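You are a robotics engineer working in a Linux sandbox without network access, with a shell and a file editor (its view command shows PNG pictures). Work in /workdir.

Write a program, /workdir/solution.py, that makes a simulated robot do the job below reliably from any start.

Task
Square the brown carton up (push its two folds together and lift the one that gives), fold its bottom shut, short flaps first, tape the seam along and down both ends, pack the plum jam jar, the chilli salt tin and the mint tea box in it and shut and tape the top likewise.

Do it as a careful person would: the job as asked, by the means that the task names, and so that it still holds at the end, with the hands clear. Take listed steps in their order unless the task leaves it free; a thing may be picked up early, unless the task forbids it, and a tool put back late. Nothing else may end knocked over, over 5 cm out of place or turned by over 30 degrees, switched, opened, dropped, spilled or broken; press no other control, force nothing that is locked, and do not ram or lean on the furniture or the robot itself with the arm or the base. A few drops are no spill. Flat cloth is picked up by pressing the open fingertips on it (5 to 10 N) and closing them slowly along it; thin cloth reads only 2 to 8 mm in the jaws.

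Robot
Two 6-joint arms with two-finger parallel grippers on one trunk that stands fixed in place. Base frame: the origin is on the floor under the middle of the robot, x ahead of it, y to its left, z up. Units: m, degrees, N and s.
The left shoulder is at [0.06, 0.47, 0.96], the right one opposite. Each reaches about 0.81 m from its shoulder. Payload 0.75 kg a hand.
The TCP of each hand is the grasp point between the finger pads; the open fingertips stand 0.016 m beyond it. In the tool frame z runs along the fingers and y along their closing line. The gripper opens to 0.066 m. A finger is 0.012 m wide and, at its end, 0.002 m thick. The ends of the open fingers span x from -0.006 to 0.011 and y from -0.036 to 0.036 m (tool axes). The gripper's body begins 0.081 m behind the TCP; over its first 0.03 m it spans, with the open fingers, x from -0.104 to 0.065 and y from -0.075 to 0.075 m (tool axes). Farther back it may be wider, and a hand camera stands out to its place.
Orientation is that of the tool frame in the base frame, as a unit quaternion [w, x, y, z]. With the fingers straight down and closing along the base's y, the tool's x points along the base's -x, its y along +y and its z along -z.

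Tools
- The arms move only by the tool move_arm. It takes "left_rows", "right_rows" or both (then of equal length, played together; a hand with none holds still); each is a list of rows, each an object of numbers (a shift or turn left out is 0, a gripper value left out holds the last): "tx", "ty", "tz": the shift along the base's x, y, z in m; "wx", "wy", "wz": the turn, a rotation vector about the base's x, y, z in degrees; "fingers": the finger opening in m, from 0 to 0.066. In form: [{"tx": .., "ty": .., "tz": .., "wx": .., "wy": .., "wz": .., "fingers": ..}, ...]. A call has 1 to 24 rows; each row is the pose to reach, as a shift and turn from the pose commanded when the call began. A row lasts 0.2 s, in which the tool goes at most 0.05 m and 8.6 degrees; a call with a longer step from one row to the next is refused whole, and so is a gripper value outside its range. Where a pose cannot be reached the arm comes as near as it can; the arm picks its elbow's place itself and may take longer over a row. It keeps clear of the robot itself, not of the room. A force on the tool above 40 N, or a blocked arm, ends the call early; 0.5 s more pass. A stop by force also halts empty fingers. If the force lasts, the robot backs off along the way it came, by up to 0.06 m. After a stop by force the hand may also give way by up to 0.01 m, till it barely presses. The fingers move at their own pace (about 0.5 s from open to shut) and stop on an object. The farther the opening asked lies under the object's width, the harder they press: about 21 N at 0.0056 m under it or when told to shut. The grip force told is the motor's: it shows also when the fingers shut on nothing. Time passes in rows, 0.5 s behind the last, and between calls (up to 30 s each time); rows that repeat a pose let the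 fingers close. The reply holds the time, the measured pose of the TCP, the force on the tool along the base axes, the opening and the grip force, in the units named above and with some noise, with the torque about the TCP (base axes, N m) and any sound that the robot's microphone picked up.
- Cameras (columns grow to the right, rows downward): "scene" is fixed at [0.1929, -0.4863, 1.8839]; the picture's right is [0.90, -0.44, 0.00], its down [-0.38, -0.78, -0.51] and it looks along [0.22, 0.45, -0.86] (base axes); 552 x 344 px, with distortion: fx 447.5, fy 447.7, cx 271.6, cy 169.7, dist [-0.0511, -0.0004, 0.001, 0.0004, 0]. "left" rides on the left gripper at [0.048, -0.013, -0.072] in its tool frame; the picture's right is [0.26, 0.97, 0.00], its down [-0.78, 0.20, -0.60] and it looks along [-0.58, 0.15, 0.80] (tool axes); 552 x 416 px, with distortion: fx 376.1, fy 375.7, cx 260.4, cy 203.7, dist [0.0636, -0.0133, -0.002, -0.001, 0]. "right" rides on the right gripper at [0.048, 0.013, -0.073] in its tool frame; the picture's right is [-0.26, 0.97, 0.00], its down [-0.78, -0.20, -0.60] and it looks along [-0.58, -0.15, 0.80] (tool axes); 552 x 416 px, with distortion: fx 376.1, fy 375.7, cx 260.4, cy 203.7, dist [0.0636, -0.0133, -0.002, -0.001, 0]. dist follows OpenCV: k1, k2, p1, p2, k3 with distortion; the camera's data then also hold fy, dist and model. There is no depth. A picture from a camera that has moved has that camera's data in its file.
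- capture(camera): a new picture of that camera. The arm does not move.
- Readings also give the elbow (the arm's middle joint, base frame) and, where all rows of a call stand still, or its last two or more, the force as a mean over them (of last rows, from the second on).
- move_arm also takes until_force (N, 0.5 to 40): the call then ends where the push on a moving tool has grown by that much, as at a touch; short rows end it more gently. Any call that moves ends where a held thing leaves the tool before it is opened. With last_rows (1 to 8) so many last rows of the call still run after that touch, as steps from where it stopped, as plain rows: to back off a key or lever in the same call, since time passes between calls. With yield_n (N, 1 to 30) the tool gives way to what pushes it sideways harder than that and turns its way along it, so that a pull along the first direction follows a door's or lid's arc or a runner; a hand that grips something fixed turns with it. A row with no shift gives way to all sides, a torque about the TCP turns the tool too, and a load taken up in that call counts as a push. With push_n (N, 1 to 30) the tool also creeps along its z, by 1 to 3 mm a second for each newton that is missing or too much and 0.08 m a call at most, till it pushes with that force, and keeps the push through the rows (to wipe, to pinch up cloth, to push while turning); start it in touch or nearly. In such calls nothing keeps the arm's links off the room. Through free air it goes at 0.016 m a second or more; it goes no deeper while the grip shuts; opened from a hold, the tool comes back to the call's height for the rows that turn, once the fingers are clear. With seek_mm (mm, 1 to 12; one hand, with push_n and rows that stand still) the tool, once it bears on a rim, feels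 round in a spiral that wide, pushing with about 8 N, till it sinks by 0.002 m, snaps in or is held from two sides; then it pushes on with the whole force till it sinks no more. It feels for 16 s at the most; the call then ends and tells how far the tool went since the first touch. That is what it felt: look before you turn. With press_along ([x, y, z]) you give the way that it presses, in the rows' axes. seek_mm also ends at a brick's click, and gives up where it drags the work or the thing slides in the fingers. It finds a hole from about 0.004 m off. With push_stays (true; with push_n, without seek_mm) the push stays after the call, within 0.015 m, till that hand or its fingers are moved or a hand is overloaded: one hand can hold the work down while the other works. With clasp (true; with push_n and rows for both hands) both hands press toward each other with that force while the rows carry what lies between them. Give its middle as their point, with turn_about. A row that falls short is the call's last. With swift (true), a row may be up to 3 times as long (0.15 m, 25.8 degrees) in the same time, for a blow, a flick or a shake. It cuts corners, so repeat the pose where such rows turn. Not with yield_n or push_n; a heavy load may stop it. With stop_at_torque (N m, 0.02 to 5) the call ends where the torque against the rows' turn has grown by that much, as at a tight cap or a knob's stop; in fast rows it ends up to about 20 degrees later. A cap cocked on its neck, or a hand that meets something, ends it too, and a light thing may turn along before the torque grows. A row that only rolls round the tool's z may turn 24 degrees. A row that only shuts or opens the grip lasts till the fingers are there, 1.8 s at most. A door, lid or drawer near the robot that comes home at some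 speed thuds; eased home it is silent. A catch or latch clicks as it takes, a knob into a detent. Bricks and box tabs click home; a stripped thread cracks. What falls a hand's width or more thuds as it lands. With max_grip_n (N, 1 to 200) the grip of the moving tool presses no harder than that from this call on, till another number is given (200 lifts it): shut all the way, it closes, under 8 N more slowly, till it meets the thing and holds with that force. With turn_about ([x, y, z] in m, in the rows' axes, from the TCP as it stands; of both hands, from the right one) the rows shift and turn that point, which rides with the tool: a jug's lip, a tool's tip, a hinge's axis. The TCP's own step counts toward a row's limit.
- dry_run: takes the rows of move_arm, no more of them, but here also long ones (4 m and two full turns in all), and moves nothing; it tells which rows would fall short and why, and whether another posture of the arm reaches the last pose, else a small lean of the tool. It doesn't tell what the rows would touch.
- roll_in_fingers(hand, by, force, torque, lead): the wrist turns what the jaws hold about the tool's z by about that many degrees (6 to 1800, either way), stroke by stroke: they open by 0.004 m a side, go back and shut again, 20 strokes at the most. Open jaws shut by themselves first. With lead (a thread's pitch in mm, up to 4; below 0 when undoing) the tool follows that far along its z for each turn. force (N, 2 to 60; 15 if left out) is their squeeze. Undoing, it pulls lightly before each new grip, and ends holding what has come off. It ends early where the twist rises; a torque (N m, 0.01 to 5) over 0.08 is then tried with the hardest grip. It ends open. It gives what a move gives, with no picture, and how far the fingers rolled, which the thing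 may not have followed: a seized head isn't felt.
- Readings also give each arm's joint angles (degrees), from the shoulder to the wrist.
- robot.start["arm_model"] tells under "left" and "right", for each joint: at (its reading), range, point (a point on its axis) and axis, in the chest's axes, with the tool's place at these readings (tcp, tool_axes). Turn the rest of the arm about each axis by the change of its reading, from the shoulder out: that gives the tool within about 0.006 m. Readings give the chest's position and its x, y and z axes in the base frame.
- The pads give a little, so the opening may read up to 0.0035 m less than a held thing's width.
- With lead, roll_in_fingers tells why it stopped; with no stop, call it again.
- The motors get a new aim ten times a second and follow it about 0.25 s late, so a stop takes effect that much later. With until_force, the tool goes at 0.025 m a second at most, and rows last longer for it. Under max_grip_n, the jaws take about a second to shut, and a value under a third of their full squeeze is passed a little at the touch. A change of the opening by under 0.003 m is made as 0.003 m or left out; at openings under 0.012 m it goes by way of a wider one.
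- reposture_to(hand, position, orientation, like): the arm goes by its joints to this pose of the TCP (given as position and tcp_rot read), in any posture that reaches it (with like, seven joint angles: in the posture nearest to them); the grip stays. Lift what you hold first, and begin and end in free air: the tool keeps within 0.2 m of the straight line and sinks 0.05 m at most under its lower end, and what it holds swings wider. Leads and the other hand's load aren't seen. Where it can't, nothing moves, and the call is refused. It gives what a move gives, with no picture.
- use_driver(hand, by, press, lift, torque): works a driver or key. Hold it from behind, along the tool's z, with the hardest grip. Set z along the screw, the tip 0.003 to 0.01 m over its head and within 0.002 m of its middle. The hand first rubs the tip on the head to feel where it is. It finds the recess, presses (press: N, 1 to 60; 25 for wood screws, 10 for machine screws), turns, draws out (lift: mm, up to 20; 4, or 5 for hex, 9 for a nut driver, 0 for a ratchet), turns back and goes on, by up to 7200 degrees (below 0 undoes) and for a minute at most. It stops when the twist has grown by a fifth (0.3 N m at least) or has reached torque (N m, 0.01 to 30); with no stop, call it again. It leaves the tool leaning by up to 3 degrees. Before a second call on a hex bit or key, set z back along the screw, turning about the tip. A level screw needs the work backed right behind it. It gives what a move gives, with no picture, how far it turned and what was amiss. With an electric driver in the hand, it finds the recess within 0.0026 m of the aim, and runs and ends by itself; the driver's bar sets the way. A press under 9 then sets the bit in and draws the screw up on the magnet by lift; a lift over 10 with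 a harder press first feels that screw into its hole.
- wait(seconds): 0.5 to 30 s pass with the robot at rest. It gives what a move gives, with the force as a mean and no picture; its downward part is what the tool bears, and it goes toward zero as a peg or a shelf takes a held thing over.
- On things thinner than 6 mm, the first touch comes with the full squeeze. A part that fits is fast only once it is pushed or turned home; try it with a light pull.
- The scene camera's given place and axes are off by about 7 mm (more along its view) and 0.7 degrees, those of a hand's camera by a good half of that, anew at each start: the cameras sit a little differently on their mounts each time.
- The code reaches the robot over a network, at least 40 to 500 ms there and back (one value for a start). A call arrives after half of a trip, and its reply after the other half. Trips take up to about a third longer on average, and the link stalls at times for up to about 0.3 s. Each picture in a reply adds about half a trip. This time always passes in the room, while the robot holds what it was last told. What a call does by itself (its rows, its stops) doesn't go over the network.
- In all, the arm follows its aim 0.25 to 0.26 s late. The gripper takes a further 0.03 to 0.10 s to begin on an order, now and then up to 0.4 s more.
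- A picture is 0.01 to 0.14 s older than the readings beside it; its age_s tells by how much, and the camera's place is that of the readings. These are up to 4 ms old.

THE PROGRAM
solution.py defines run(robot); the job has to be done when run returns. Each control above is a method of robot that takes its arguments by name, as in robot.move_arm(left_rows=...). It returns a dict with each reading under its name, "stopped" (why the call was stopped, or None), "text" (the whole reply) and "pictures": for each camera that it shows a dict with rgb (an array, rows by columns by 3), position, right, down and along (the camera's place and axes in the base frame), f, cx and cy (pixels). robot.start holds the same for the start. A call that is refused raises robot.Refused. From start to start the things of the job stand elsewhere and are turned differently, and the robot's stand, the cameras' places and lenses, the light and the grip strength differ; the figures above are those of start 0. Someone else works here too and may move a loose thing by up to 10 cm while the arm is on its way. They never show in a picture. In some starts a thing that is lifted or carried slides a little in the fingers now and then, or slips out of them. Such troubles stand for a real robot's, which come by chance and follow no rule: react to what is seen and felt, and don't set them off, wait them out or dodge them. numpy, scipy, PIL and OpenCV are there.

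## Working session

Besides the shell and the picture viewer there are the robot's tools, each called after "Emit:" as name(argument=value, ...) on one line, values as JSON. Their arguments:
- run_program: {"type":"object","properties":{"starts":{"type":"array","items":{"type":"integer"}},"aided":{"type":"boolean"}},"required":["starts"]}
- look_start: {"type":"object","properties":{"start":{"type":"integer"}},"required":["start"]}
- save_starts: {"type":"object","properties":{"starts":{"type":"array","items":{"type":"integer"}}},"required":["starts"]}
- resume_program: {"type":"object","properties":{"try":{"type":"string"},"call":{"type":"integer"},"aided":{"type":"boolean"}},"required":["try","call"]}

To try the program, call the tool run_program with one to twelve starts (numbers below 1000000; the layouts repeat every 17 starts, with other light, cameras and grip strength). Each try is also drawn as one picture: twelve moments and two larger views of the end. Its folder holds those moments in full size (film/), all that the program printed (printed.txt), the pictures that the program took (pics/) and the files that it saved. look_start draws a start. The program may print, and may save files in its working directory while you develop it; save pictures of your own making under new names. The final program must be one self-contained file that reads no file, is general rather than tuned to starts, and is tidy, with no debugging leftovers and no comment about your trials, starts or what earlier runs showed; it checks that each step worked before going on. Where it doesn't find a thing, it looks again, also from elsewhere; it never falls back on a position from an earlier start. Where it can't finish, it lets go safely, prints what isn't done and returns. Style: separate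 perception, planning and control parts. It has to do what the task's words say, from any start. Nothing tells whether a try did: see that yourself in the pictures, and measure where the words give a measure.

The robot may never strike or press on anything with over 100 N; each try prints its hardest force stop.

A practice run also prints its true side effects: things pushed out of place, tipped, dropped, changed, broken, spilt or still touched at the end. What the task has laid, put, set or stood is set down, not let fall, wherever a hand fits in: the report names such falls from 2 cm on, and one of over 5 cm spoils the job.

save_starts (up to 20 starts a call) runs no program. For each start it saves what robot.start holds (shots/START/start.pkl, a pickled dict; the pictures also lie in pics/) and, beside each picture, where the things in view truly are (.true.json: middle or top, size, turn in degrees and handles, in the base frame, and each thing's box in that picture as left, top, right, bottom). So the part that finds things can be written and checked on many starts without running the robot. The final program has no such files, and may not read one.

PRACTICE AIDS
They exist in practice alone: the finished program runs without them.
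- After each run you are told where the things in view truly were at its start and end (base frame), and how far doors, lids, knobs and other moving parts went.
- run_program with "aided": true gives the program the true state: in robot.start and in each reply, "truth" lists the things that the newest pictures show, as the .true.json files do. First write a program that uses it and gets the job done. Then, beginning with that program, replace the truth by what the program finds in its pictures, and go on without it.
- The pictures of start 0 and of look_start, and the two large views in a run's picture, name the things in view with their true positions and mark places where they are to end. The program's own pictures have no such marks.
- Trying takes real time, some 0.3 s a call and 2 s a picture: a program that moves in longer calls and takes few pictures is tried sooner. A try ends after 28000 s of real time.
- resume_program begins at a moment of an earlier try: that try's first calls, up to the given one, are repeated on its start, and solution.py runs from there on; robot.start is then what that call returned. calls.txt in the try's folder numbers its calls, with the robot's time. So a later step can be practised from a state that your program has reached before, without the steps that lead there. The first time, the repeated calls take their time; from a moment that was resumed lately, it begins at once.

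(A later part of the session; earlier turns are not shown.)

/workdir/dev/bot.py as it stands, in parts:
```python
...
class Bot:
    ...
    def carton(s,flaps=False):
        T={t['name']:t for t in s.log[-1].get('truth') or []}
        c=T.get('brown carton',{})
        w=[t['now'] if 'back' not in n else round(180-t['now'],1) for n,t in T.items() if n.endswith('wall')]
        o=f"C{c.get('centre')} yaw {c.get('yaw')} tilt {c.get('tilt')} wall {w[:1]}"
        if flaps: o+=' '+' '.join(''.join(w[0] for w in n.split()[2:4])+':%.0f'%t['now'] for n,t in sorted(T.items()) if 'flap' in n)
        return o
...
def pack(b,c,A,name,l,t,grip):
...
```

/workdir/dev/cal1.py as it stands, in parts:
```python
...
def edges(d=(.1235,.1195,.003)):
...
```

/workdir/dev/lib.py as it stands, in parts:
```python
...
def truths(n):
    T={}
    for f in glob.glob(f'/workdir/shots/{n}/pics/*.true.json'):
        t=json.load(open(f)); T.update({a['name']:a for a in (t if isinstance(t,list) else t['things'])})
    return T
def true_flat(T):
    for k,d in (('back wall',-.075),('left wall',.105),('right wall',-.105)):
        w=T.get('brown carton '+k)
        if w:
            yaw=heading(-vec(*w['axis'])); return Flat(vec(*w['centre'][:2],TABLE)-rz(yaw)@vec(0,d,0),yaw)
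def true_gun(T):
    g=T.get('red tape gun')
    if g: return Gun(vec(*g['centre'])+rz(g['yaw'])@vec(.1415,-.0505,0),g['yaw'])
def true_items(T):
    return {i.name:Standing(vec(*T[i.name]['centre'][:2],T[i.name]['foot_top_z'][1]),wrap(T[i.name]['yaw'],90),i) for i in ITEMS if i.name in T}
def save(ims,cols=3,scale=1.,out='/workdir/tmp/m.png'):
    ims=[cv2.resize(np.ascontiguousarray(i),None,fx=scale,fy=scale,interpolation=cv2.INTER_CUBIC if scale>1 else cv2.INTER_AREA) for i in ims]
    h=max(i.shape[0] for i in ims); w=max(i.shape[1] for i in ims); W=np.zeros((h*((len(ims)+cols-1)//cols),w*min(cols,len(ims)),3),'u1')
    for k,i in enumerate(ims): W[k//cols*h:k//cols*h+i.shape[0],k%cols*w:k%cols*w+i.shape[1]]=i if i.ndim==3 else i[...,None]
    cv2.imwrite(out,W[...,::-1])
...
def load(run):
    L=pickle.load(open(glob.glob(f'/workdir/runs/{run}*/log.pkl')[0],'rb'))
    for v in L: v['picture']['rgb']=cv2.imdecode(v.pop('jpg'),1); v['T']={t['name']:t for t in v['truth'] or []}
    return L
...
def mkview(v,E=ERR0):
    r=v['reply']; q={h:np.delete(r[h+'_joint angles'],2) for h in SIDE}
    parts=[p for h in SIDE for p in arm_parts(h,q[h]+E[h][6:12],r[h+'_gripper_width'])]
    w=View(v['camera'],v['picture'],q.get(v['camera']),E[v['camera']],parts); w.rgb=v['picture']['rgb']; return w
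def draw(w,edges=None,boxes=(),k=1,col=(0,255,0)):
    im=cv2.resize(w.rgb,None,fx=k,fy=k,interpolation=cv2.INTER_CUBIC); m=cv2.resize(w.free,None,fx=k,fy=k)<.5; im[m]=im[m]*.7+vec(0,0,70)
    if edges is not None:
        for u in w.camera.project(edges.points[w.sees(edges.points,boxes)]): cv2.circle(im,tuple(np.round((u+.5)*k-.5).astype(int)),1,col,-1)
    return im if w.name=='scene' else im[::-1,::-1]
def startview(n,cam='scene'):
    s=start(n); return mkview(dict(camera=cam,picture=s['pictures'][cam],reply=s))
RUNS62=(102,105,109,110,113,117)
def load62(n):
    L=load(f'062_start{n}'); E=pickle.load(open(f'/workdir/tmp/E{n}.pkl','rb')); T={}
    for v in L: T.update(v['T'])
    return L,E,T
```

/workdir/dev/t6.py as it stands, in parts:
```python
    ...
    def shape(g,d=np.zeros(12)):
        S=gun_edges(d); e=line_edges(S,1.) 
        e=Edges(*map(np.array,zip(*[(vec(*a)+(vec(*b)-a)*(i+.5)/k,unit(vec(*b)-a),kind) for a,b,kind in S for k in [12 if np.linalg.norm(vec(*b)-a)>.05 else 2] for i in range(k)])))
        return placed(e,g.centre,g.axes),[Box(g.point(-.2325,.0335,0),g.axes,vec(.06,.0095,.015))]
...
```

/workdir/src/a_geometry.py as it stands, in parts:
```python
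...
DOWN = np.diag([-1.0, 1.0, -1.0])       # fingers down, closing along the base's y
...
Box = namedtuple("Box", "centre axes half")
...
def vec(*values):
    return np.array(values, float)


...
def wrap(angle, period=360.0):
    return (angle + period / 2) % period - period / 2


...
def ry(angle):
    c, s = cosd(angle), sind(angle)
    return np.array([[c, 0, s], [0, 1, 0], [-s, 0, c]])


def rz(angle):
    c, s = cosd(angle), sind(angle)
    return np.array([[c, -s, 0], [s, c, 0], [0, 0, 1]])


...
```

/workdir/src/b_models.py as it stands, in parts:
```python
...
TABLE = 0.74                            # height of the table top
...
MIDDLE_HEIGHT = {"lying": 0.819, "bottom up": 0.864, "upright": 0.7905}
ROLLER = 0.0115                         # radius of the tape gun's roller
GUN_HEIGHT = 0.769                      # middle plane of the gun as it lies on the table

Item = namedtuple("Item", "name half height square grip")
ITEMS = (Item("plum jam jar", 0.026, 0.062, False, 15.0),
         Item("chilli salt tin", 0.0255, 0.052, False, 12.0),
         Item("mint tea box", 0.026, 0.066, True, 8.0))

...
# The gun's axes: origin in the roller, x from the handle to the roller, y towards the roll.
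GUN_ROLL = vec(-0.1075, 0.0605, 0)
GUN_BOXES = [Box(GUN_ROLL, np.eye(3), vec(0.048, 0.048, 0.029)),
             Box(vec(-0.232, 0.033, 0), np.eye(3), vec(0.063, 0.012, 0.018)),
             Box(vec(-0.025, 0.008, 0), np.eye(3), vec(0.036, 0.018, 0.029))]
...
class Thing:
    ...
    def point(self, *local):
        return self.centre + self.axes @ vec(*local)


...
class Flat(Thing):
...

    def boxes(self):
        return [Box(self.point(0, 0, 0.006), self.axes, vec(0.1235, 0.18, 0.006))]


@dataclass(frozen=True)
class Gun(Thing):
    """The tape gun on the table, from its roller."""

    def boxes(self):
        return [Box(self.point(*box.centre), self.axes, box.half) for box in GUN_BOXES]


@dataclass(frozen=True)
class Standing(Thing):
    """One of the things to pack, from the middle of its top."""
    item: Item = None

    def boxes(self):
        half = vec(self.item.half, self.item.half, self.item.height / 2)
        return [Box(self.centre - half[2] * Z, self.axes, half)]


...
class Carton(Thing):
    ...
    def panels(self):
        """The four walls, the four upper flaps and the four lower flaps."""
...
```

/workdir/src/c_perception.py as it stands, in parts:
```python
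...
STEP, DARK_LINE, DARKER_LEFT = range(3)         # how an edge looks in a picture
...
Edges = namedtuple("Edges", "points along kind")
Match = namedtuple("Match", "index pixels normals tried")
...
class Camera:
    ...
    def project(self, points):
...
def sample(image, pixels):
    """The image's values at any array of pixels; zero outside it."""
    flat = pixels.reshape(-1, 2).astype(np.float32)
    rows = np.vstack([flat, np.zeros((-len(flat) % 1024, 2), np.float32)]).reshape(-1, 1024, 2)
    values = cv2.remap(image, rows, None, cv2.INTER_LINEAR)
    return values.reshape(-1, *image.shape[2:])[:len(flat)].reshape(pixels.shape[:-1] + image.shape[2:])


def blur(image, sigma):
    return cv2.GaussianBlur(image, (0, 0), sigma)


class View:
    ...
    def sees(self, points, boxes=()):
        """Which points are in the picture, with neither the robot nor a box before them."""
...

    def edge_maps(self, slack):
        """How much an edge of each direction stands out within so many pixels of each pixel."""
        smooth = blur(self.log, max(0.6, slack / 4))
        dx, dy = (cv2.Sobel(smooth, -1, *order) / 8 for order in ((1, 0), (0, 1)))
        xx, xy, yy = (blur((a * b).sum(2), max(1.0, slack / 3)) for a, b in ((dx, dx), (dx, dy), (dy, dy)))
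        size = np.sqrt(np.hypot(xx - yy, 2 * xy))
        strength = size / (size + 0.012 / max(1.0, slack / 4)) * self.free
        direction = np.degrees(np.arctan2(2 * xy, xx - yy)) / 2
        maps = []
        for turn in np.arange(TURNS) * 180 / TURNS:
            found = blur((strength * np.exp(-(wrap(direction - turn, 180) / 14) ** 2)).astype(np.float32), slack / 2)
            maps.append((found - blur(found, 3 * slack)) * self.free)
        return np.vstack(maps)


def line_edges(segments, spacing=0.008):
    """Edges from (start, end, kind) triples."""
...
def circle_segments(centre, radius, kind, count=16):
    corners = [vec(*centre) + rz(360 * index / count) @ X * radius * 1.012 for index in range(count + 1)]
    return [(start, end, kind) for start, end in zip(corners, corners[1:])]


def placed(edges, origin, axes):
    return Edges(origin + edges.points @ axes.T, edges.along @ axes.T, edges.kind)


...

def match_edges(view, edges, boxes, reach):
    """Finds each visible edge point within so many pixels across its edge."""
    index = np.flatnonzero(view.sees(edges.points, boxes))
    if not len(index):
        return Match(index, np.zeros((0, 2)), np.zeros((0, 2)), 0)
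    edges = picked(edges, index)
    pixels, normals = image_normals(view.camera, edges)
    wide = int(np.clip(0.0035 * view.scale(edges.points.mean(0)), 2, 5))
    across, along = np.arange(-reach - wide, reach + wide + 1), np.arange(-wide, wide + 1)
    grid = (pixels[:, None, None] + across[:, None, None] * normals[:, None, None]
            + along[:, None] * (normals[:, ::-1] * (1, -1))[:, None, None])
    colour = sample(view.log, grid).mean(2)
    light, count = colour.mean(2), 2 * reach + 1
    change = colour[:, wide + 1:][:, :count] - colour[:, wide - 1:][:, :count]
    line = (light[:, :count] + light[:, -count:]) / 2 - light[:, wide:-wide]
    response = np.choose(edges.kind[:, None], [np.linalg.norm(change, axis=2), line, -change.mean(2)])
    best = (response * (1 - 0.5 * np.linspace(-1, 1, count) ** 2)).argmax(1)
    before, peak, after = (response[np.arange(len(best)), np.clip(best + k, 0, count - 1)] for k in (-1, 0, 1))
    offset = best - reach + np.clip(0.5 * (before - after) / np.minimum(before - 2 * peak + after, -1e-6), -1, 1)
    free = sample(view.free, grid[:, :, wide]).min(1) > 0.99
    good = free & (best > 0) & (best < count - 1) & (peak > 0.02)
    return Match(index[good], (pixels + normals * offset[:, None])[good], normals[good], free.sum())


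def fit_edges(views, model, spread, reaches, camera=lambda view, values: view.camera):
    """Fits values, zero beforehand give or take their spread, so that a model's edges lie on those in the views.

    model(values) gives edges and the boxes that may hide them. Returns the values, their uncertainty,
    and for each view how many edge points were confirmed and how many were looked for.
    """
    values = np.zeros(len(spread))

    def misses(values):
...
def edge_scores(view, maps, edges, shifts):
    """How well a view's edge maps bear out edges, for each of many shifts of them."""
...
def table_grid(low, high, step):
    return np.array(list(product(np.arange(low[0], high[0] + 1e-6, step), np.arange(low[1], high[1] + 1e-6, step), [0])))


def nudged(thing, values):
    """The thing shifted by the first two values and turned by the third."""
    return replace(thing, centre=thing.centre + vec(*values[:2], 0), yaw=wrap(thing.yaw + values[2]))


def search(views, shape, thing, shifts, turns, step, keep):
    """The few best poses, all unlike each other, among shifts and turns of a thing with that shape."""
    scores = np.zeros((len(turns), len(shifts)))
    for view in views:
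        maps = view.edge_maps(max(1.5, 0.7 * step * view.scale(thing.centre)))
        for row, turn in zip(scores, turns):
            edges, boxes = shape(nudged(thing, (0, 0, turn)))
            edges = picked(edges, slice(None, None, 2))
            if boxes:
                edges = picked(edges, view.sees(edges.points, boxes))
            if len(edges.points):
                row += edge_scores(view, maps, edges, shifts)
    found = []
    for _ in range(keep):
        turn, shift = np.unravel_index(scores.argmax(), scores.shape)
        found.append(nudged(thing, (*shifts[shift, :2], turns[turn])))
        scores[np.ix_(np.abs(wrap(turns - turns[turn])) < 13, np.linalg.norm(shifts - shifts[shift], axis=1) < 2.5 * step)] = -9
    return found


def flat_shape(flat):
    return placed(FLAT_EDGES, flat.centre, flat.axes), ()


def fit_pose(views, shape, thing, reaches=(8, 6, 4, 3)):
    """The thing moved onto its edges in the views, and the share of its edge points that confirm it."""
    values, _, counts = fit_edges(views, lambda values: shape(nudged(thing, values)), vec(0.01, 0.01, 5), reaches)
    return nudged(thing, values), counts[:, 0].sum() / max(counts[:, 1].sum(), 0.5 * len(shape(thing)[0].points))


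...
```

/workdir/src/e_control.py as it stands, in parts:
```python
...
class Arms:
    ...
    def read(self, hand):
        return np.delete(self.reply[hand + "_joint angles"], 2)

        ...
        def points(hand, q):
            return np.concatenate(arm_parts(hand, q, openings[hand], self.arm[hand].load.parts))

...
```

View /workdir/tmp/m.png

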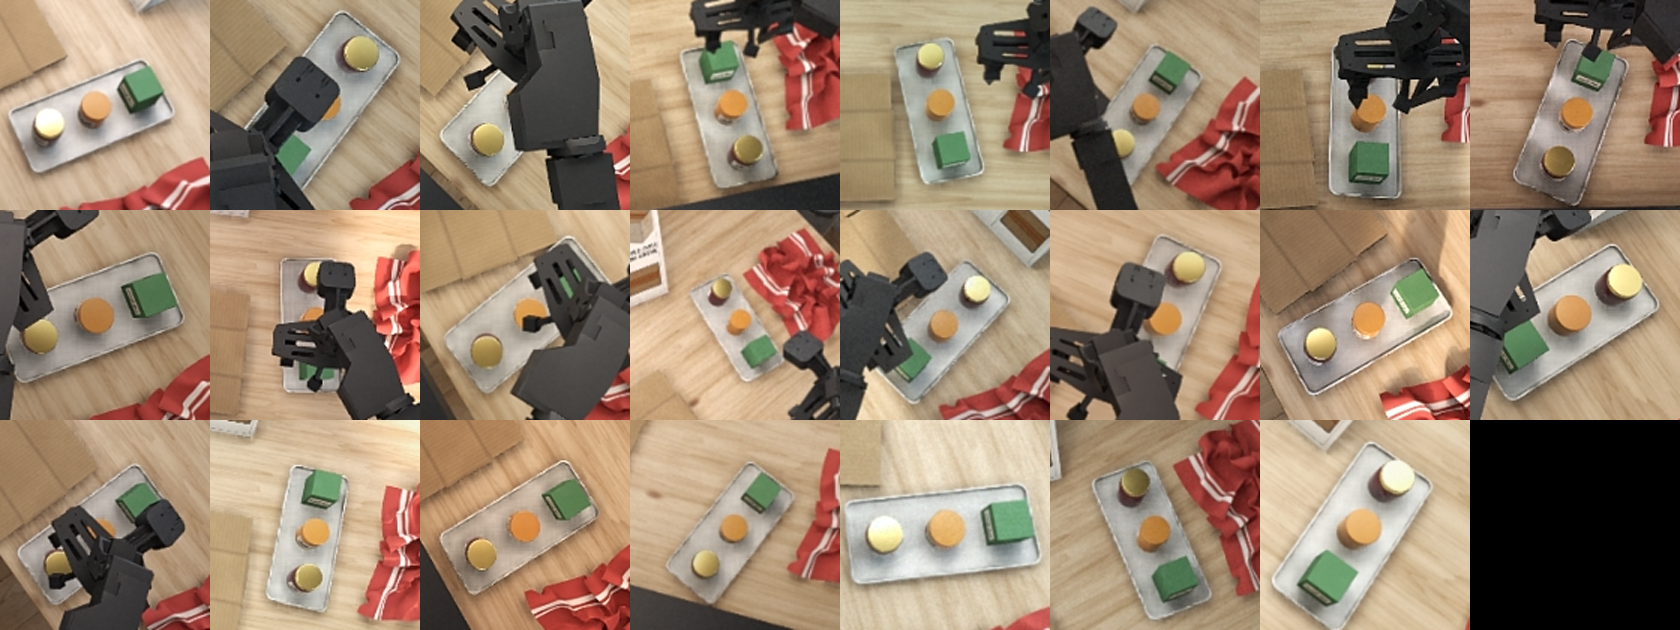

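```bash
cd /workdir; python3 - <<'E'
import pickle
for r,k in (('032',-1),('054',-1)):
    L=pickle.load(open(f'runs/{r}_start9/log.pkl','rb')); T=[x for x in L if x.get('truth')][k]['truth']
    for t in T:
        if 'carton' in t['name'] and (r=='054' or 'flap' not in t['name']): print({a:b for a,b in t.items() if a not in('box',)})
    print([t['name'] for t in T if 'carton' not in t['name']])
L=pickle.load(open('runs/061_start9/log.pkl','rb')); T=[x for x in L if x.get('truth')][0]['truth']
print([t for t in T if 'carton' not in t['name']])
E
head -5 runs/062_start102/calls.txt; tail -3 runs/062_start102/calls.txt
```

```text
{'name': 'brown carton', 'centre': [0.474, 0.062, 0.742], 'size': [0.21, 0.096, 0.004], 'yaw': -92.0, 'tilt': 0, 'foot_top_z': [0.74, 0.743]}
{'name': 'brown carton inside', 'top': [0.432, 0.064, 0.818], 'size': [0.198, 0.138], 'yaw': -92.0}
{'name': 'brown carton right wall', 'centre': [0.47, -0.041, 0.819], 'moves': 'turns', 'axis': [-1.0, 0.04, 0.0], 'pivot': [0.47, -0.043, 0.743], 'now': 92.5, 'shut_open': [90.0, 0.0]}
{'name': 'brown carton back wall', 'centre': [0.474, 0.069, 0.895], 'moves': 'turns', 'axis': [-1.0, 0.04, 0.0], 'pivot': [0.47, -0.036, 0.893], 'now': 87.5, 'shut_open': [90.0, 0.0]}
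{'name': 'brown carton left wall', 'centre': [0.478, 0.172, 0.819], 'moves': 'turns', 'axis': [-1.0, 0.04, 0.0], 'pivot': [0.478, 0.174, 0.894], 'now': 92.5, 'shut_open': [90.0, 0.0]}
['plum jam jar', 'chilli salt tin', 'mint tea box']
{'name': 'brown carton', 'centre': [0.43, -0.006, 0.79], 'size': [0.21, 0.096, 0.004], 'yaw': -132.0, 'tilt': 90, 'foot_top_z': [0.742, 0.838]}
{'name': 'brown carton inside', 'top': [0.373, 0.046, 0.748], 'size': [0.198, 0.138], 'yaw': -132.0}
{'name': 'brown carton right top flap', 'centre': [0.289, -0.047, 0.869], 'handles': [[0.281, -0.057, 0.896]], 'moves': 'turns', 'axis': [-0.77, 0.64, 0.0], 'pivot': [0.299, -0.035, 0.834], 'now': -24.3, 'shut_open': [90.0, 0.0]}
{'name': 'brown carton right wall', 'centre': [0.299, -0.035, 0.79], 'moves': 'turns', 'axis': [0.0, 0.0, -1.0], 'pivot': [0.357, -0.082, 0.79], 'now': 87.5, 'shut_open': [90.0, 0.0]}
{'name': 'brown carton back top flap', 'centre': [0.302, 0.103, 0.874], 'handles': [[0.294, 0.11, 0.901]], 'moves': 'turns', 'axis': [0.67, 0.74, 0.0], 'pivot': [0.312, 0.093, 0.838], 'now': -21.4, 'shut_open': [90.0, 0.0]}
{'name': 'brown carton front top flap', 'centre': [0.441, -0.016, 0.873], 'handles': [[0.45, -0.024, 0.9]], 'moves': 'turns', 'axis': [-0.67, -0.74, 0.0], 'pivot': [0.43, -0.006, 0.838], 'now': -23.6, 'shut_open': [90.0, 0.0]}
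{'name': 'brown carton right bottom flap', 'centre': [0.323, -0.006, 0.746], 'handles': [[0.361, 0.001, 0.746]], 'moves': 'turns', 'axis': [0.77, -0.64, 0.0], 'pivot': [0.299, -0.035, 0.746], 'now': 89.9, 'shut_open': [90.0, 0.0]}
{'name': 'brown carton back wall', 'centre': [0.312, 0.093, 0.79], 'moves': 'turns', 'axis': [0.0, 0.0, -1.0], 'pivot': [0.243, 0.014, 0.79], 'now': 92.5, 'shut_open': [90.0, 0.0]}
{'name': 'brown carton left top flap', 'centre': [0.453, 0.135, 0.869], 'handles': [[0.461, 0.145, 0.896]], 'moves': 'turns', 'axis': [0.77, -0.64, 0.0], 'pivot': [0.443, 0.123, 0.834], 'now': -25.1, 'shut_open': [90.0, 0.0]}
{'name': 'brown carton back bottom flap', 'centre': [0.34, 0.067, 0.742], 'handles': [[0.339, 0.022, 0.742]], 'moves': 'turns', 'axis': [-0.67, -0.74, 0.0], 'pivot': [0.312, 0.093, 0.742], 'now': 90.2, 'shut_open': [90.0, 0.0]}
{'name': 'brown carton front bottom flap', 'centre': [0.401, 0.02, 0.742], 'handles': [[0.402, 0.065, 0.742]], 'moves': 'turns', 'axis': [0.67, 0.74, 0.0], 'pivot': [0.43, -0.006, 0.742], 'now': 90.2, 'shut_open': [90.0, 0.0]}
{'name': 'brown carton left wall', 'centre': [0.443, 0.123, 0.79], 'moves': 'turns', 'axis': [0.0, 0.0, -1.0], 'pivot': [0.384, 0.169, 0.79], 'now': 87.5, 'shut_open': [90.0, 0.0]}
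{'name': 'brown carton left bottom flap', 'centre': [0.418, 0.093, 0.746], 'handles': [[0.381, 0.086, 0.746]], 'moves': 'turns', 'axis': [-0.77, 0.64, 0.0], 'pivot': [0.443, 0.123, 0.746], 'now': 89.9, 'shut_open': [90.0, 0.0]}
['plum jam jar', 'chilli salt tin', 'mint tea box']
[{'name': 'red tape gun', 'centre': [0.499, 0.181, 1.01], 'size': [0.307, 0.125, 0.058], 'yaw': -126.0, 'tilt': 93, 'foot_top_z': [0.843, 1.176], 'handles': [[0.533, 0.222, 1.088]]}, {'name': 'pantry tray', 'centre': [0.494, -0.313, 0.746], 'size': [0.12, 0.28, 0.012], 'yaw': 97.0, 'tilt': 0, 'foot_top_z': [0.74, 0.752]}, {'name': 'leaflet', 'centre': [0.805, 0.05, 0.873], 'size': [0.42, 0.193, 0.265], 'yaw': -90.0, 'tilt': 0, 'foot_top_z': [0.74, 1.005]}]
1 4.4 s move_arm
2 5.2 s reposture_to
3 6.1 s reposture_to
4 6.2 s capture
5 11.3 s move_arm
50 102.8 s move_arm
51 102.9 s capture
52 103.0 s capture
```

```bash
cd /workdir; python3 - <<'E'
p='src/b_models.py'; s=open(p).read()
s=s.replace('''ROLLER = 0.0115                         # radius of the tape gun's roller''','''ROLLER = 0.012                          # radius of the tape gun's roller
TRAY = 0.744                            # floor of the tray that the things stand on''')
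s=s.replace('''Item = namedtuple("Item", "name half height square grip")
ITEMS = (Item("plum jam jar", 0.026, 0.062, False, 15.0),
         Item("chilli salt tin", 0.0255, 0.052, False, 12.0),
         Item("mint tea box", 0.026, 0.066, True, 8.0))''','''# A tint is how much redder than green, and greener than blue, a thing's top is than the table.
Item = namedtuple("Item", "name half height square grip tint")
ITEMS = (Item("plum jam jar", 0.025, 0.062, False, 15.0, (-0.04, 0.18)),
         Item("chilli salt tin", 0.0255, 0.052, False, 12.0, (0.18, 0.36)),
         Item("mint tea box", 0.026, 0.066, True, 8.0, (-0.49, 0.14)))''')
s=s.replace("GUN_ROLL = vec(-0.1075, 0.0605, 0)","GUN_ROLL = vec(-0.105, 0.06, 0)")
s=s.replace("Box(vec(-0.232, 0.033, 0), np.eye(3), vec(0.063, 0.012, 0.018)),","Box(vec(-0.23, 0.0335, 0), np.eye(3), vec(0.065, 0.012, 0.017)),")
s=s.replace('''    def boxes(self):
        return [Box(self.point(*box.centre), self.axes, box.half) for box in GUN_BOXES]

''','''    def boxes(self):
        return [Box(self.point(*box.centre), self.axes, box.half) for box in GUN_BOXES]


@dataclass(frozen=True)
class Hold:
    """How the gun hangs in the left hand: where the fingers have its handle, and how far it has swung in them."""
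    along: float = -0.199
    depth: float = -0.005
    swing: float = 51.3

    @property
    def axes(self):
        """The gun's axes in the tool's."""
        return (ry(-self.swing) @ DOWN @ rz(180)).T

    @property
    def roller(self):
        return -self.axes @ vec(self.along, 0.0325, self.depth)

''')
open(p,'w').write(s)

p='src/c_perception.py'; s=open(p).read()
s=s.replace('''    def edge_maps(self, slack):''','''    def tints(self, points):
        """How much redder than green, and greener than blue, the picture is at points."""
        return -np.diff(sample(self.log, self.camera.project(points)), axis=-1)

    def edge_maps(self, slack):''')
s=s.replace('''def search(views, shape, thing, shifts, turns, step, keep):
    """The few best poses, all unlike each other, among shifts and turns of a thing with that shape."""
    scores = np.zeros((len(turns), len(shifts)))''','''def search(views, shape, thing, shifts, turns, step, keep, weights=1):
    """The few best poses, all unlike each other, among shifts and turns of a thing with that shape."""
    scores = np.zeros((len(turns), len(shifts)))''')
s=s.replace("row += edge_scores(view, maps, edges, shifts)","row += weights * edge_scores(view, maps, edges, shifts)")
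open(p,'w').write(s)
E
cat > src/c_perception2.py <<'E'


def gun_edges():
    """Rims of the roll, its core and the roller, and the edges of the handle."""
    rim = GUN_ROLL + 0.024 * Z
    segments = (circle_segments(rim, 0.0535, STEP, 20) + circle_segments(rim, 0.0363, DARK_LINE, 20)
                + circle_segments(0.024 * Z, 0.0125, STEP, 6))
    segments += [((-0.288, y, z), (-0.172, y, z), STEP) for y in (0.023, 0.044) for z in (0.0155, -0.0155)]
    segments += [((x, 0.026, 0.014), (x, 0.041, 0.014), STEP) for x in (-0.294, -0.167)]
    return line_edges(segments)


GUN_EDGES = gun_edges()


def gun_shape(gun, axes=None):
    axes = gun.axes if axes is None else axes
    handle = GUN_BOXES[1]
    return placed(GUN_EDGES, gun.centre, axes), [Box(gun.centre + axes @ handle.centre, axes, handle.half - 0.002)]


def top_shape(thing):
    """Rim of the top of a thing to pack."""
    half = thing.item.half
    sides = [(rz(turn) @ vec(half, -half, 0), rz(turn) @ vec(half, half, 0), STEP) for turn in range(0, 360, 90)]
    rim = line_edges(sides if thing.item.square else circle_segments(0 * Z, half, STEP))
    return placed(rim, thing.centre, thing.axes), ()


def panel_edges(faces, ticks):
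    """Sides and end of a panel whose half sizes are one, on some of its faces."""
    def spread(count):
        return (np.arange(count) + 0.5) * 2 / count - 1

    rows = [(vec(side, up, face), Y, STEP) for face in faces for side in (-1, 1) for up in spread(6)]
    rows += [(vec(along, 1, face), X, STEP) for face in faces for along in spread(ticks)]
    return Edges(*map(np.array, zip(*rows)))


WALL_EDGES, FLAP_EDGES = panel_edges((-1,), 12), panel_edges((-1, 1), 12)


def panel_shape(box, edges):
    return placed(edges._replace(points=edges.points * box.half), box.centre, box.axes)


def carton_shape(carton):
    boxes = carton.panels()
    parts = [panel_shape(box, WALL_EDGES if index < 4 else FLAP_EDGES) for index, box in enumerate(boxes)]
    return Edges(*map(np.concatenate, zip(*parts))), boxes


def shifts_within(radius, step):
    grid = table_grid((-radius, -radius), (radius, radius), step)
    return grid[np.linalg.norm(grid, axis=1) <= radius + 1e-6]


def best_fit(fits):
    return max(fits, key=lambda fit: fit[1])


def find_near(views, shape, thing, radius, turn):
    """The thing within that many metres and degrees of where it was, and how well the views confirm it."""
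    step = float(np.clip(radius / 8, 0.004, 0.008))
    guesses = search(views, shape, thing, shifts_within(radius, step), np.linspace(-turn, turn, 2 * round(turn / 4) + 1),
                     step, 2 if radius < 0.05 else 5)
    return best_fit(fit_pose(views, shape, guess, (12, 8, 6, 4)) for guess in guesses)


def find_gun(views):
    """The tape gun anywhere on the left half of the table."""
    guesses = search(views, gun_shape, Gun(GUN_HEIGHT * Z, 0), table_grid((0.25, 0.0), (0.85, 0.62), 0.008),
                     np.arange(-180, 180, 5.0), 0.008, 6)
    return best_fit(fit_pose(views, gun_shape, guess) for guess in guesses)


def likeness(views, item, places):
    """How much the views show a thing's tint at each of some places, from 0 to 1."""
    disc = np.array([rz(turn) @ X * 0.013 for turn in range(0, 360, 60)])
    total, count = 0, 1e-3
    for view in views:
        table = TABLE * Z + table_grid((0.3, -0.5), (0.7, 0.55), 0.02)
        table = table[view.sees(table)]
        if len(table) > 20:
            red, green = (view.tints(places[:, None] + disc).mean(1) - np.median(view.tints(table), 0) - item.tint).T
            seen = view.sees(places)
            total += seen * np.exp(-((red - 0.3 * green) / 0.12) ** 2 - (green / 0.4) ** 2)
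            count += seen
    return total / count


def find_standing(views, thing, radius):
    """A thing to pack, by its tint and its rim, within that many metres of where it was."""
    step = 0.004 if radius < 0.15 else 0.006
    shifts = shifts_within(radius, step)
    turns = np.arange(-45, 45, 7.5) if thing.item.square else np.zeros(1)
    guesses = search(views, top_shape, thing, shifts, turns, step, 4, likeness(views, thing.item, thing.centre + shifts))
    fits = [fit_pose(views, top_shape, guess, (14, 10, 6, 4)) for guess in guesses]
    return best_fit((found, share * min(1, 4 * likeness(views, thing.item, found.centre[None])[0])) for found, share in fits)
E
cat > dev/t8.py <<'E'
exec(open('/workdir/dev/lib.py').read())
np.set_printoptions(precision=0)
for n in list(range(17))+list(RUNS62):
    if n<17: w=startview(n); T=truths(n)
    else: L,E,T=load62(n); w=mkview(L[0],E)
    t0=time.time(); g,sh=find_gun([w]); t=true_gun(T); o=f'{n} gun {sh:.2f} '+(f'{(g.centre-t.centre)[:2]*1e3} {g.yaw-t.yaw:.0f}' if t else '')+f' {time.time()-t0:.1f}s'; t0=time.time()
    for name,it in true_items(T).items():
        f,sh=find_standing([w],Standing(vec(.45,-.27,TRAY+it.item.height),0,it.item),.33)
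        o+=f' | {name[-3:]} {sh:.2f} {(f.centre-it.centre)[:2]*1e3}'+(f' {wrap(f.yaw-it.yaw,90):.0f}' if it.item.square else '')
    print(o,f'{time.time()-t0:.1f}s')
    if n>17:
        o='     '
        for k,it in zip((18,19,20),true_items(T).values()):
            f,sh=find_standing([mkview(L[k],E)],nudged(it,(.03,.02,20)),.12); o+=f' | {sh:.2f} {(f.centre-it.centre)[:2]*1e3}'
        for k in (16,17):
            g,sh=find_near([mkview(L[k],E)],gun_shape,nudged(t,(.03,-.02,8)),.11,30); o+=f' gun {sh:.2f} {(g.centre-t.centre)[:2]*1e3} {g.yaw-t.yaw:.1f}'
        print(o)
E
python3 dev/t8.py
```

```text
0 gun 0.45 [  77. -188.] -91 2.3s | jar 0.88 [-10.  11.] | tin 0.94 [-11.  10.] | box 0.92 [-12.  10.] 2 0.5s
1 gun 0.83 [-171.  -70.] -109 0.8s | jar 0.94 [11. -6.] | tin 0.53 [-76. 271.] | box 0.50 [ 11. -25.] 13 0.5s
2 gun 0.47 [  42. -398.] -119 1.6s | jar 0.86 [2. 9.] | tin 0.69 [320. 143.] | box 0.00 [-168.   18.] -5 0.5s
3 gun 0.54  1.9s | jar 0.78 [8. 1.] | tin 0.97 [8. 1.] | box 0.75 [-18.  19.] -11 0.6s
4 gun 0.76  1.6s | jar 0.97 [9. 9.] | tin 0.97 [ 9. 10.] | box 0.88 [9. 9.] 2 0.5s
5 gun 0.43 [ 174. -222.] -98 1.8s | jar 0.72 [135. 106.] | tin 0.96 [-8. 14.] | box 1.00 [-8. 14.] 2 0.5s
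6 gun 0.57  1.4s | jar 0.54 [ 154. -292.] | tin 0.75 [292. 154.] | box 0.92 [ -0. -10.] 4 0.5s
7 gun 0.47 [  57. -242.] -174 1.0s | jar 0.72 [-6. -2.] | tin 0.88 [-7. -1.] | box 0.86 [-27.  11.] 5 0.5s
8 gun 0.88 [-8. 19.] -0 2.0s | jar 0.59 [ 93. -53.] | tin 0.91 [-9.  8.] | box 0.96 [-9.  8.] -1 0.5s
9 gun 0.86 [-78. -61.] -46 1.7s | jar 0.68 [  72. -135.] | tin 0.69 [ 27. 106.] | box 0.00 [-253.  -84.] 32 0.5s
10 gun 0.92 [17. 25.] 11 2.3s | jar 0.84 [8. 0.] | tin 0.91 [-83. -13.] | box 0.00 [-171.  -24.] -22 0.5s
11 gun 0.84  2.0s | jar 0.94 [-12.  -6.] | tin 0.94 [-10.  -5.] | box 0.85 [-10.  -2.] 1 0.5s
12 gun 0.85  2.1s | jar 0.91 [-10.  -9.] | tin 0.91 [-10.  -7.] | box 0.92 [ -9. -11.] 9 0.5s
13 gun 0.79  1.2s | jar 1.00 [-89.  -8.] | tin 1.00 [  4. -16.] | box 0.00 [185. -25.] 2 0.5s
14 gun 0.79 [-132.  -89.] -84 2.1s | jar 0.81 [ 3. -6.] | tin 1.00 [ 3. -4.] | box 0.83 [ 1. -4.] -4 0.5s
15 gun 0.48 [ 145. -159.] -84 2.1s | jar 0.81 [2. 9.] | tin 0.94 [3. 8.] | box 0.00 [2. 7.] 1 0.5s
16 gun 0.96  2.0s | jar 0.69 [99. 65.] | tin 0.62 [-272.    5.] | box 0.02 [-14.  29.] 9 0.5s
102 gun 0.75 [-177.  -43.] -96 1.3s | jar 0.78 [-9. -1.] | tin 0.88 [-7. -2.] | box 0.96 [-7. -2.] 3 0.6s
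      | 0.64 [-7. -1.] | 0.87 [-7. -1.] | 0.75 [-6. -2.] gun 0.94 [-4. -3.] -0.6 gun 0.74 [-3. -4.] -0.5
105 gun 0.96 [-3. -1.] 0 2.3s | jar 0.88 [ 0. -2.] | tin 0.78 [-1. -1.] | box 0.79 [ 2. -0.] -0 0.5s
      | 0.60 [-1. -1.] | 1.00 [-1. -1.] | 1.00 [-1. -0.] gun 0.87 [-6. -0.] 0.1 gun 0.68 [-26.   1.] 0.4
109 gun 0.77 [-176.  -95.] -109 1.7s | jar 0.78 [-4.  1.] | tin 0.69 [-4.  5.] | box 0.96 [-1.  2.] 5 0.5s
      | 0.91 [-1.  2.] | 1.00 [1. 2.] | 1.00 [0. 2.] gun 0.94 [-7.  1.] -0.4 gun 0.87 [-7. -0.] -0.2
110 gun 0.91 [ 6. -1.] 0 2.4s | jar 0.81 [ 4. -2.] | tin 0.97 [ 3. -1.] | box 0.92 [ 3. -2.] 1 0.5s
      | 0.71 [ 1. -1.] | 0.96 [ 2. -1.] | 0.75 [ 2. -2.] gun 0.84 [ 3. -1.] -1.1 gun 0.96 [ 2. -1.] -0.7
113 gun 0.75 [-228.   21.] -142 0.9s | jar 0.75 [-5.  3.] | tin 0.97 [-4.  3.] | box 0.75 [-3.  3.] 0 0.5s
      | 0.70 [ 1. 12.] | 0.80 [-6. -1.] | 0.87 [ -7. -13.] gun 0.96 [0. 0.] 0.2 gun 0.58 [-1.  1.] 0.4
117 gun 0.76 [-206.    2.] -116 1.1s | jar 0.82 [-92.   3.] | tin 0.91 [1. 2.] | box 0.92 [1. 2.] 3 0.5s
      | 0.81 [1. 4.] | 1.00 [1. 4.] | 0.94 [1. 3.] gun 0.96 [1. 3.] 0.1 gun 0.68 [0. 3.] 0.3
```

```bash
cd /workdir; cat > /tmp/a.py <<'E'
exec(open('/workdir/dev/lib.py').read())
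ims=[]
L,E,T=load62(113)
for k,it in zip((18,19,20),true_items(T).values()):
    w=mkview(L[k],E); f,sh=find_standing([w],nudged(it,(.03,.02,20)),.12); ims.append(draw(w,*top_shape(f)))
save(ims,3,.9)
for n in RUNS62:
    L,E,T=load62(n); g=true_gun(T)
    for k in (0,16):
        w=mkview(L[k],E); table=TABLE*Z+table_grid((.3,-.5),(.7,.55),.02); m=np.median(w.tints(table[w.sees(table)]),0)
        print(n,k,[(w.tints(g.point(*p))-m).round(2) for p in ((-.23,.0335,.017),(-.105,.085,.024),(-.105,.105,.024),(0,0,.024))],end='')
    print()
E
python3 /tmp/a.py
```

```text
102 0 [array([ 0.68, -0.08], dtype=float32), array([ 0.72, -0.09], dtype=float32), array([0.21, 0.38], dtype=float32), array([-0.09, -0.14], dtype=float32)]102 16 [array([ 0.84, -0.1 ], dtype=float32), array([ 0.76, -0.13], dtype=float32), array([0.23, 0.43], dtype=float32), array([-0.14, -0.19], dtype=float32)]
105 0 [array([ 0.71, -0.09], dtype=float32), array([ 0.78, -0.12], dtype=float32), array([0.23, 0.38], dtype=float32), array([-0.09, -0.18], dtype=float32)]105 16 [array([ 0.83, -0.13], dtype=float32), array([ 0.76, -0.17], dtype=float32), array([0.23, 0.37], dtype=float32), array([-0.16, -0.22], dtype=float32)]
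109 0 [array([ 0.69, -0.09], dtype=float32), array([ 0.8 , -0.09], dtype=float32), array([0.25, 0.41], dtype=float32), array([-0.04, -0.08], dtype=float32)]109 16 [array([ 0.8 , -0.11], dtype=float32), array([ 0.69, -0.11], dtype=float32), array([0.21, 0.39], dtype=float32), array([-0.12, -0.18], dtype=float32)]
110 0 [array([ 0.73, -0.06], dtype=float32), array([ 0.82, -0.08], dtype=float32), array([0.28, 0.42], dtype=float32), array([-0.07, -0.13], dtype=float32)]110 16 [array([ 0.83, -0.09], dtype=float32), array([ 0.59, -0.1 ], dtype=float32), array([0.15, 0.29], dtype=float32), array([-0.12, -0.17], dtype=float32)]
113 0 [array([ 0.67, -0.14], dtype=float32), array([ 0.64, -0.16], dtype=float32), array([0.22, 0.32], dtype=float32), array([-0.16, -0.23], dtype=float32)]113 16 [array([ 0.82, -0.14], dtype=float32), array([ 0.64, -0.16], dtype=float32), array([0.22, 0.34], dtype=float32), array([-0.17, -0.22], dtype=float32)]
117 0 [array([ 0.75, -0.09], dtype=float32), array([ 0.77, -0.1 ], dtype=float32), array([0.25, 0.42], dtype=float32), array([-0.09, -0.16], dtype=float32)]117 16 [array([ 0.84, -0.14], dtype=float32), array([ 0.75, -0.16], dtype=float32), array([0.2, 0.4], dtype=float32), array([-0.13, -0.26], dtype=float32)]
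```

View /workdir/tmp/m.png

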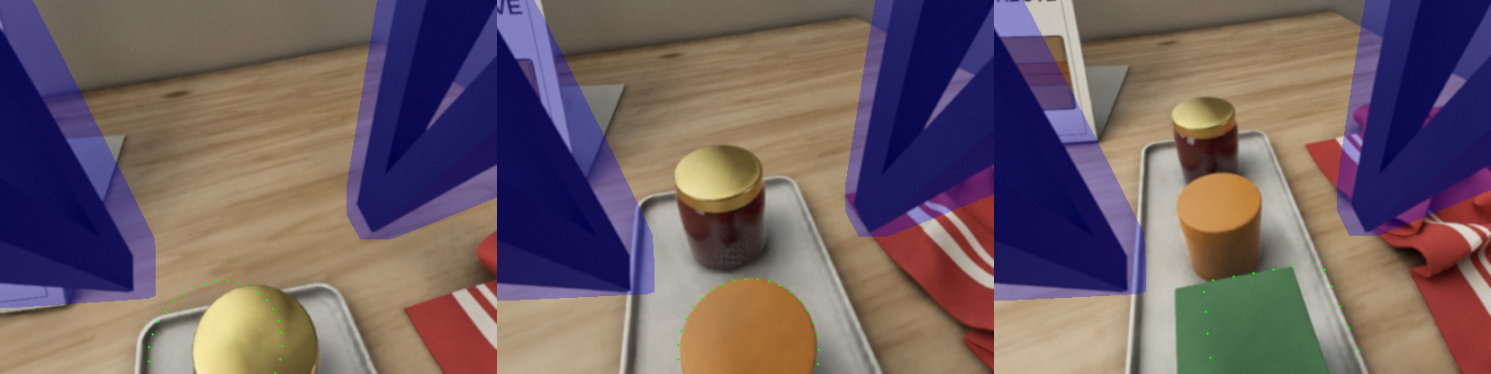

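```bash
cd /workdir; cat > /tmp/a.py <<'E'
exec(open('/workdir/dev/lib.py').read())
np.set_printoptions(precision=3)
def noise(w):
    b=cv2.blur(w.log,(1,7)); return np.median(np.linalg.norm(b[:,2:]-b[:,:-2],axis=2)[w.free[:,1:-1]>0])
src=open('src/c_perception.py').read(); a=src.index('def match_edges'); b=src.index('def fit_edges')
exec(src[a:b].replace('def match_edges','def me2').replace('    return Match(index[good], (pixels','    return peak[free]\n    return Match(index[good], (pixels'))
for n in RUNS62:
    L,E,T=load62(n)
    for k in (0,3,10,19):
        w=mkview(L[k],E); o=f'{n} {k} noise {noise(w):.3f} '
        if k<19:
            f,sh=fit_pose([w],flat_shape,true_flat(T),(12,8,6,4)); o+=f"flat {np.percentile(me2(w,*flat_shape(f),3),[10,25,50,75])} off {np.percentile(me2(w,*flat_shape(nudged(f,(.014,.014,0))),3),[25,50,75,90])}"
        if k in(0,19):
            for it in true_items(T).values():
                f,sh=fit_pose([w],top_shape,it,(20,12,8,6,4))
                if sh>0: o+=f" {np.percentile(me2(w,*top_shape(f),3),[10,50])}"
        print(o)
E
python3 /tmp/a.py
```

```text
102 0 noise 0.018 flat [0.056 0.061 0.107 0.211] off [0.005 0.015 0.063 0.097] [0.307 0.655] [0.248 0.354] [0.341 0.471]
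102 3 noise 0.015 flat [0.045 0.052 0.068 0.992] off [0.006 0.01  0.021 0.034]
102 10 noise 0.013 flat [0.053 0.061 0.186 0.992] off [0.007 0.016 0.022 0.034]
102 19 noise 0.010  [0.258 0.414] [0.359 0.471]
105 0 noise 0.023 flat [0.068 0.074 0.113 0.294] off [0.004 0.018 0.079 0.156] [0.248 0.43 ] [0.295 0.356] [0.338 0.499]
105 3 noise 0.014 flat [0.049 0.06  0.077 0.263] off [0.006 0.014 0.027 0.048]
105 10 noise 0.014 flat [0.048 0.055 0.071 0.241] off [0.005 0.011 0.029 0.054]
105 19 noise 0.011  [0.274 0.455] [0.487 0.547]
109 0 noise 0.016 flat [0.048 0.052 0.094 0.212] off [0.005 0.032 0.086 0.24 ] [0.193 0.37 ] [0.315 0.403] [0.236 0.469]
109 3 noise 0.009 flat [0.04  0.047 0.059 0.218] off [0.004 0.008 0.015 0.027]
109 10 noise 0.018 flat [0.045 0.055 0.069 0.757] off [0.007 0.012 0.017 0.028]
109 19 noise 0.019  [0.246 0.416] [0.45  0.548]
110 0 noise 0.027 flat [0.043 0.049 0.08  0.328] off [0.017 0.04  0.055 0.133] [0.148 0.242] [0.249 0.291] [0.422 0.551]
110 3 noise 0.013 flat [0.036 0.043 0.055 0.214] off [0.005 0.01  0.021 0.044]
110 10 noise 0.016 flat [0.045 0.053 0.067 0.184] off [0.005 0.011 0.023 0.037]
110 19 noise 0.015  [0.227 0.378] [0.28  0.361]
113 0 noise 0.025 flat [0.055 0.062 0.1   0.22 ] off [0.006 0.013 0.034 0.073] [0.261 0.673] [0.234 0.431] [0.145 0.357]
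113 3 noise 0.010 flat [0.047 0.054 0.064 0.079] off [0.003 0.007 0.014 0.022]
113 10 noise 0.012 flat [0.062 0.072 0.155 0.868] off [0.005 0.012 0.02  0.042]
113 19 noise 0.014  [0.049 0.3  ] [0.25  0.334]
117 0 noise 0.017 flat [0.045 0.051 0.113 0.262] off [0.003 0.008 0.043 0.141] [0.235 0.412] [0.207 0.326] [0.402 0.602]
117 3 noise 0.019 flat [0.037 0.044 0.057 0.177] off [0.004 0.011 0.02  0.063]
117 10 noise 0.008 flat [0.039 0.046 0.059 0.234] off [0.004 0.01  0.021 0.118]
117 19 noise 0.009  [0.201 0.482] [0.196 0.394]
```

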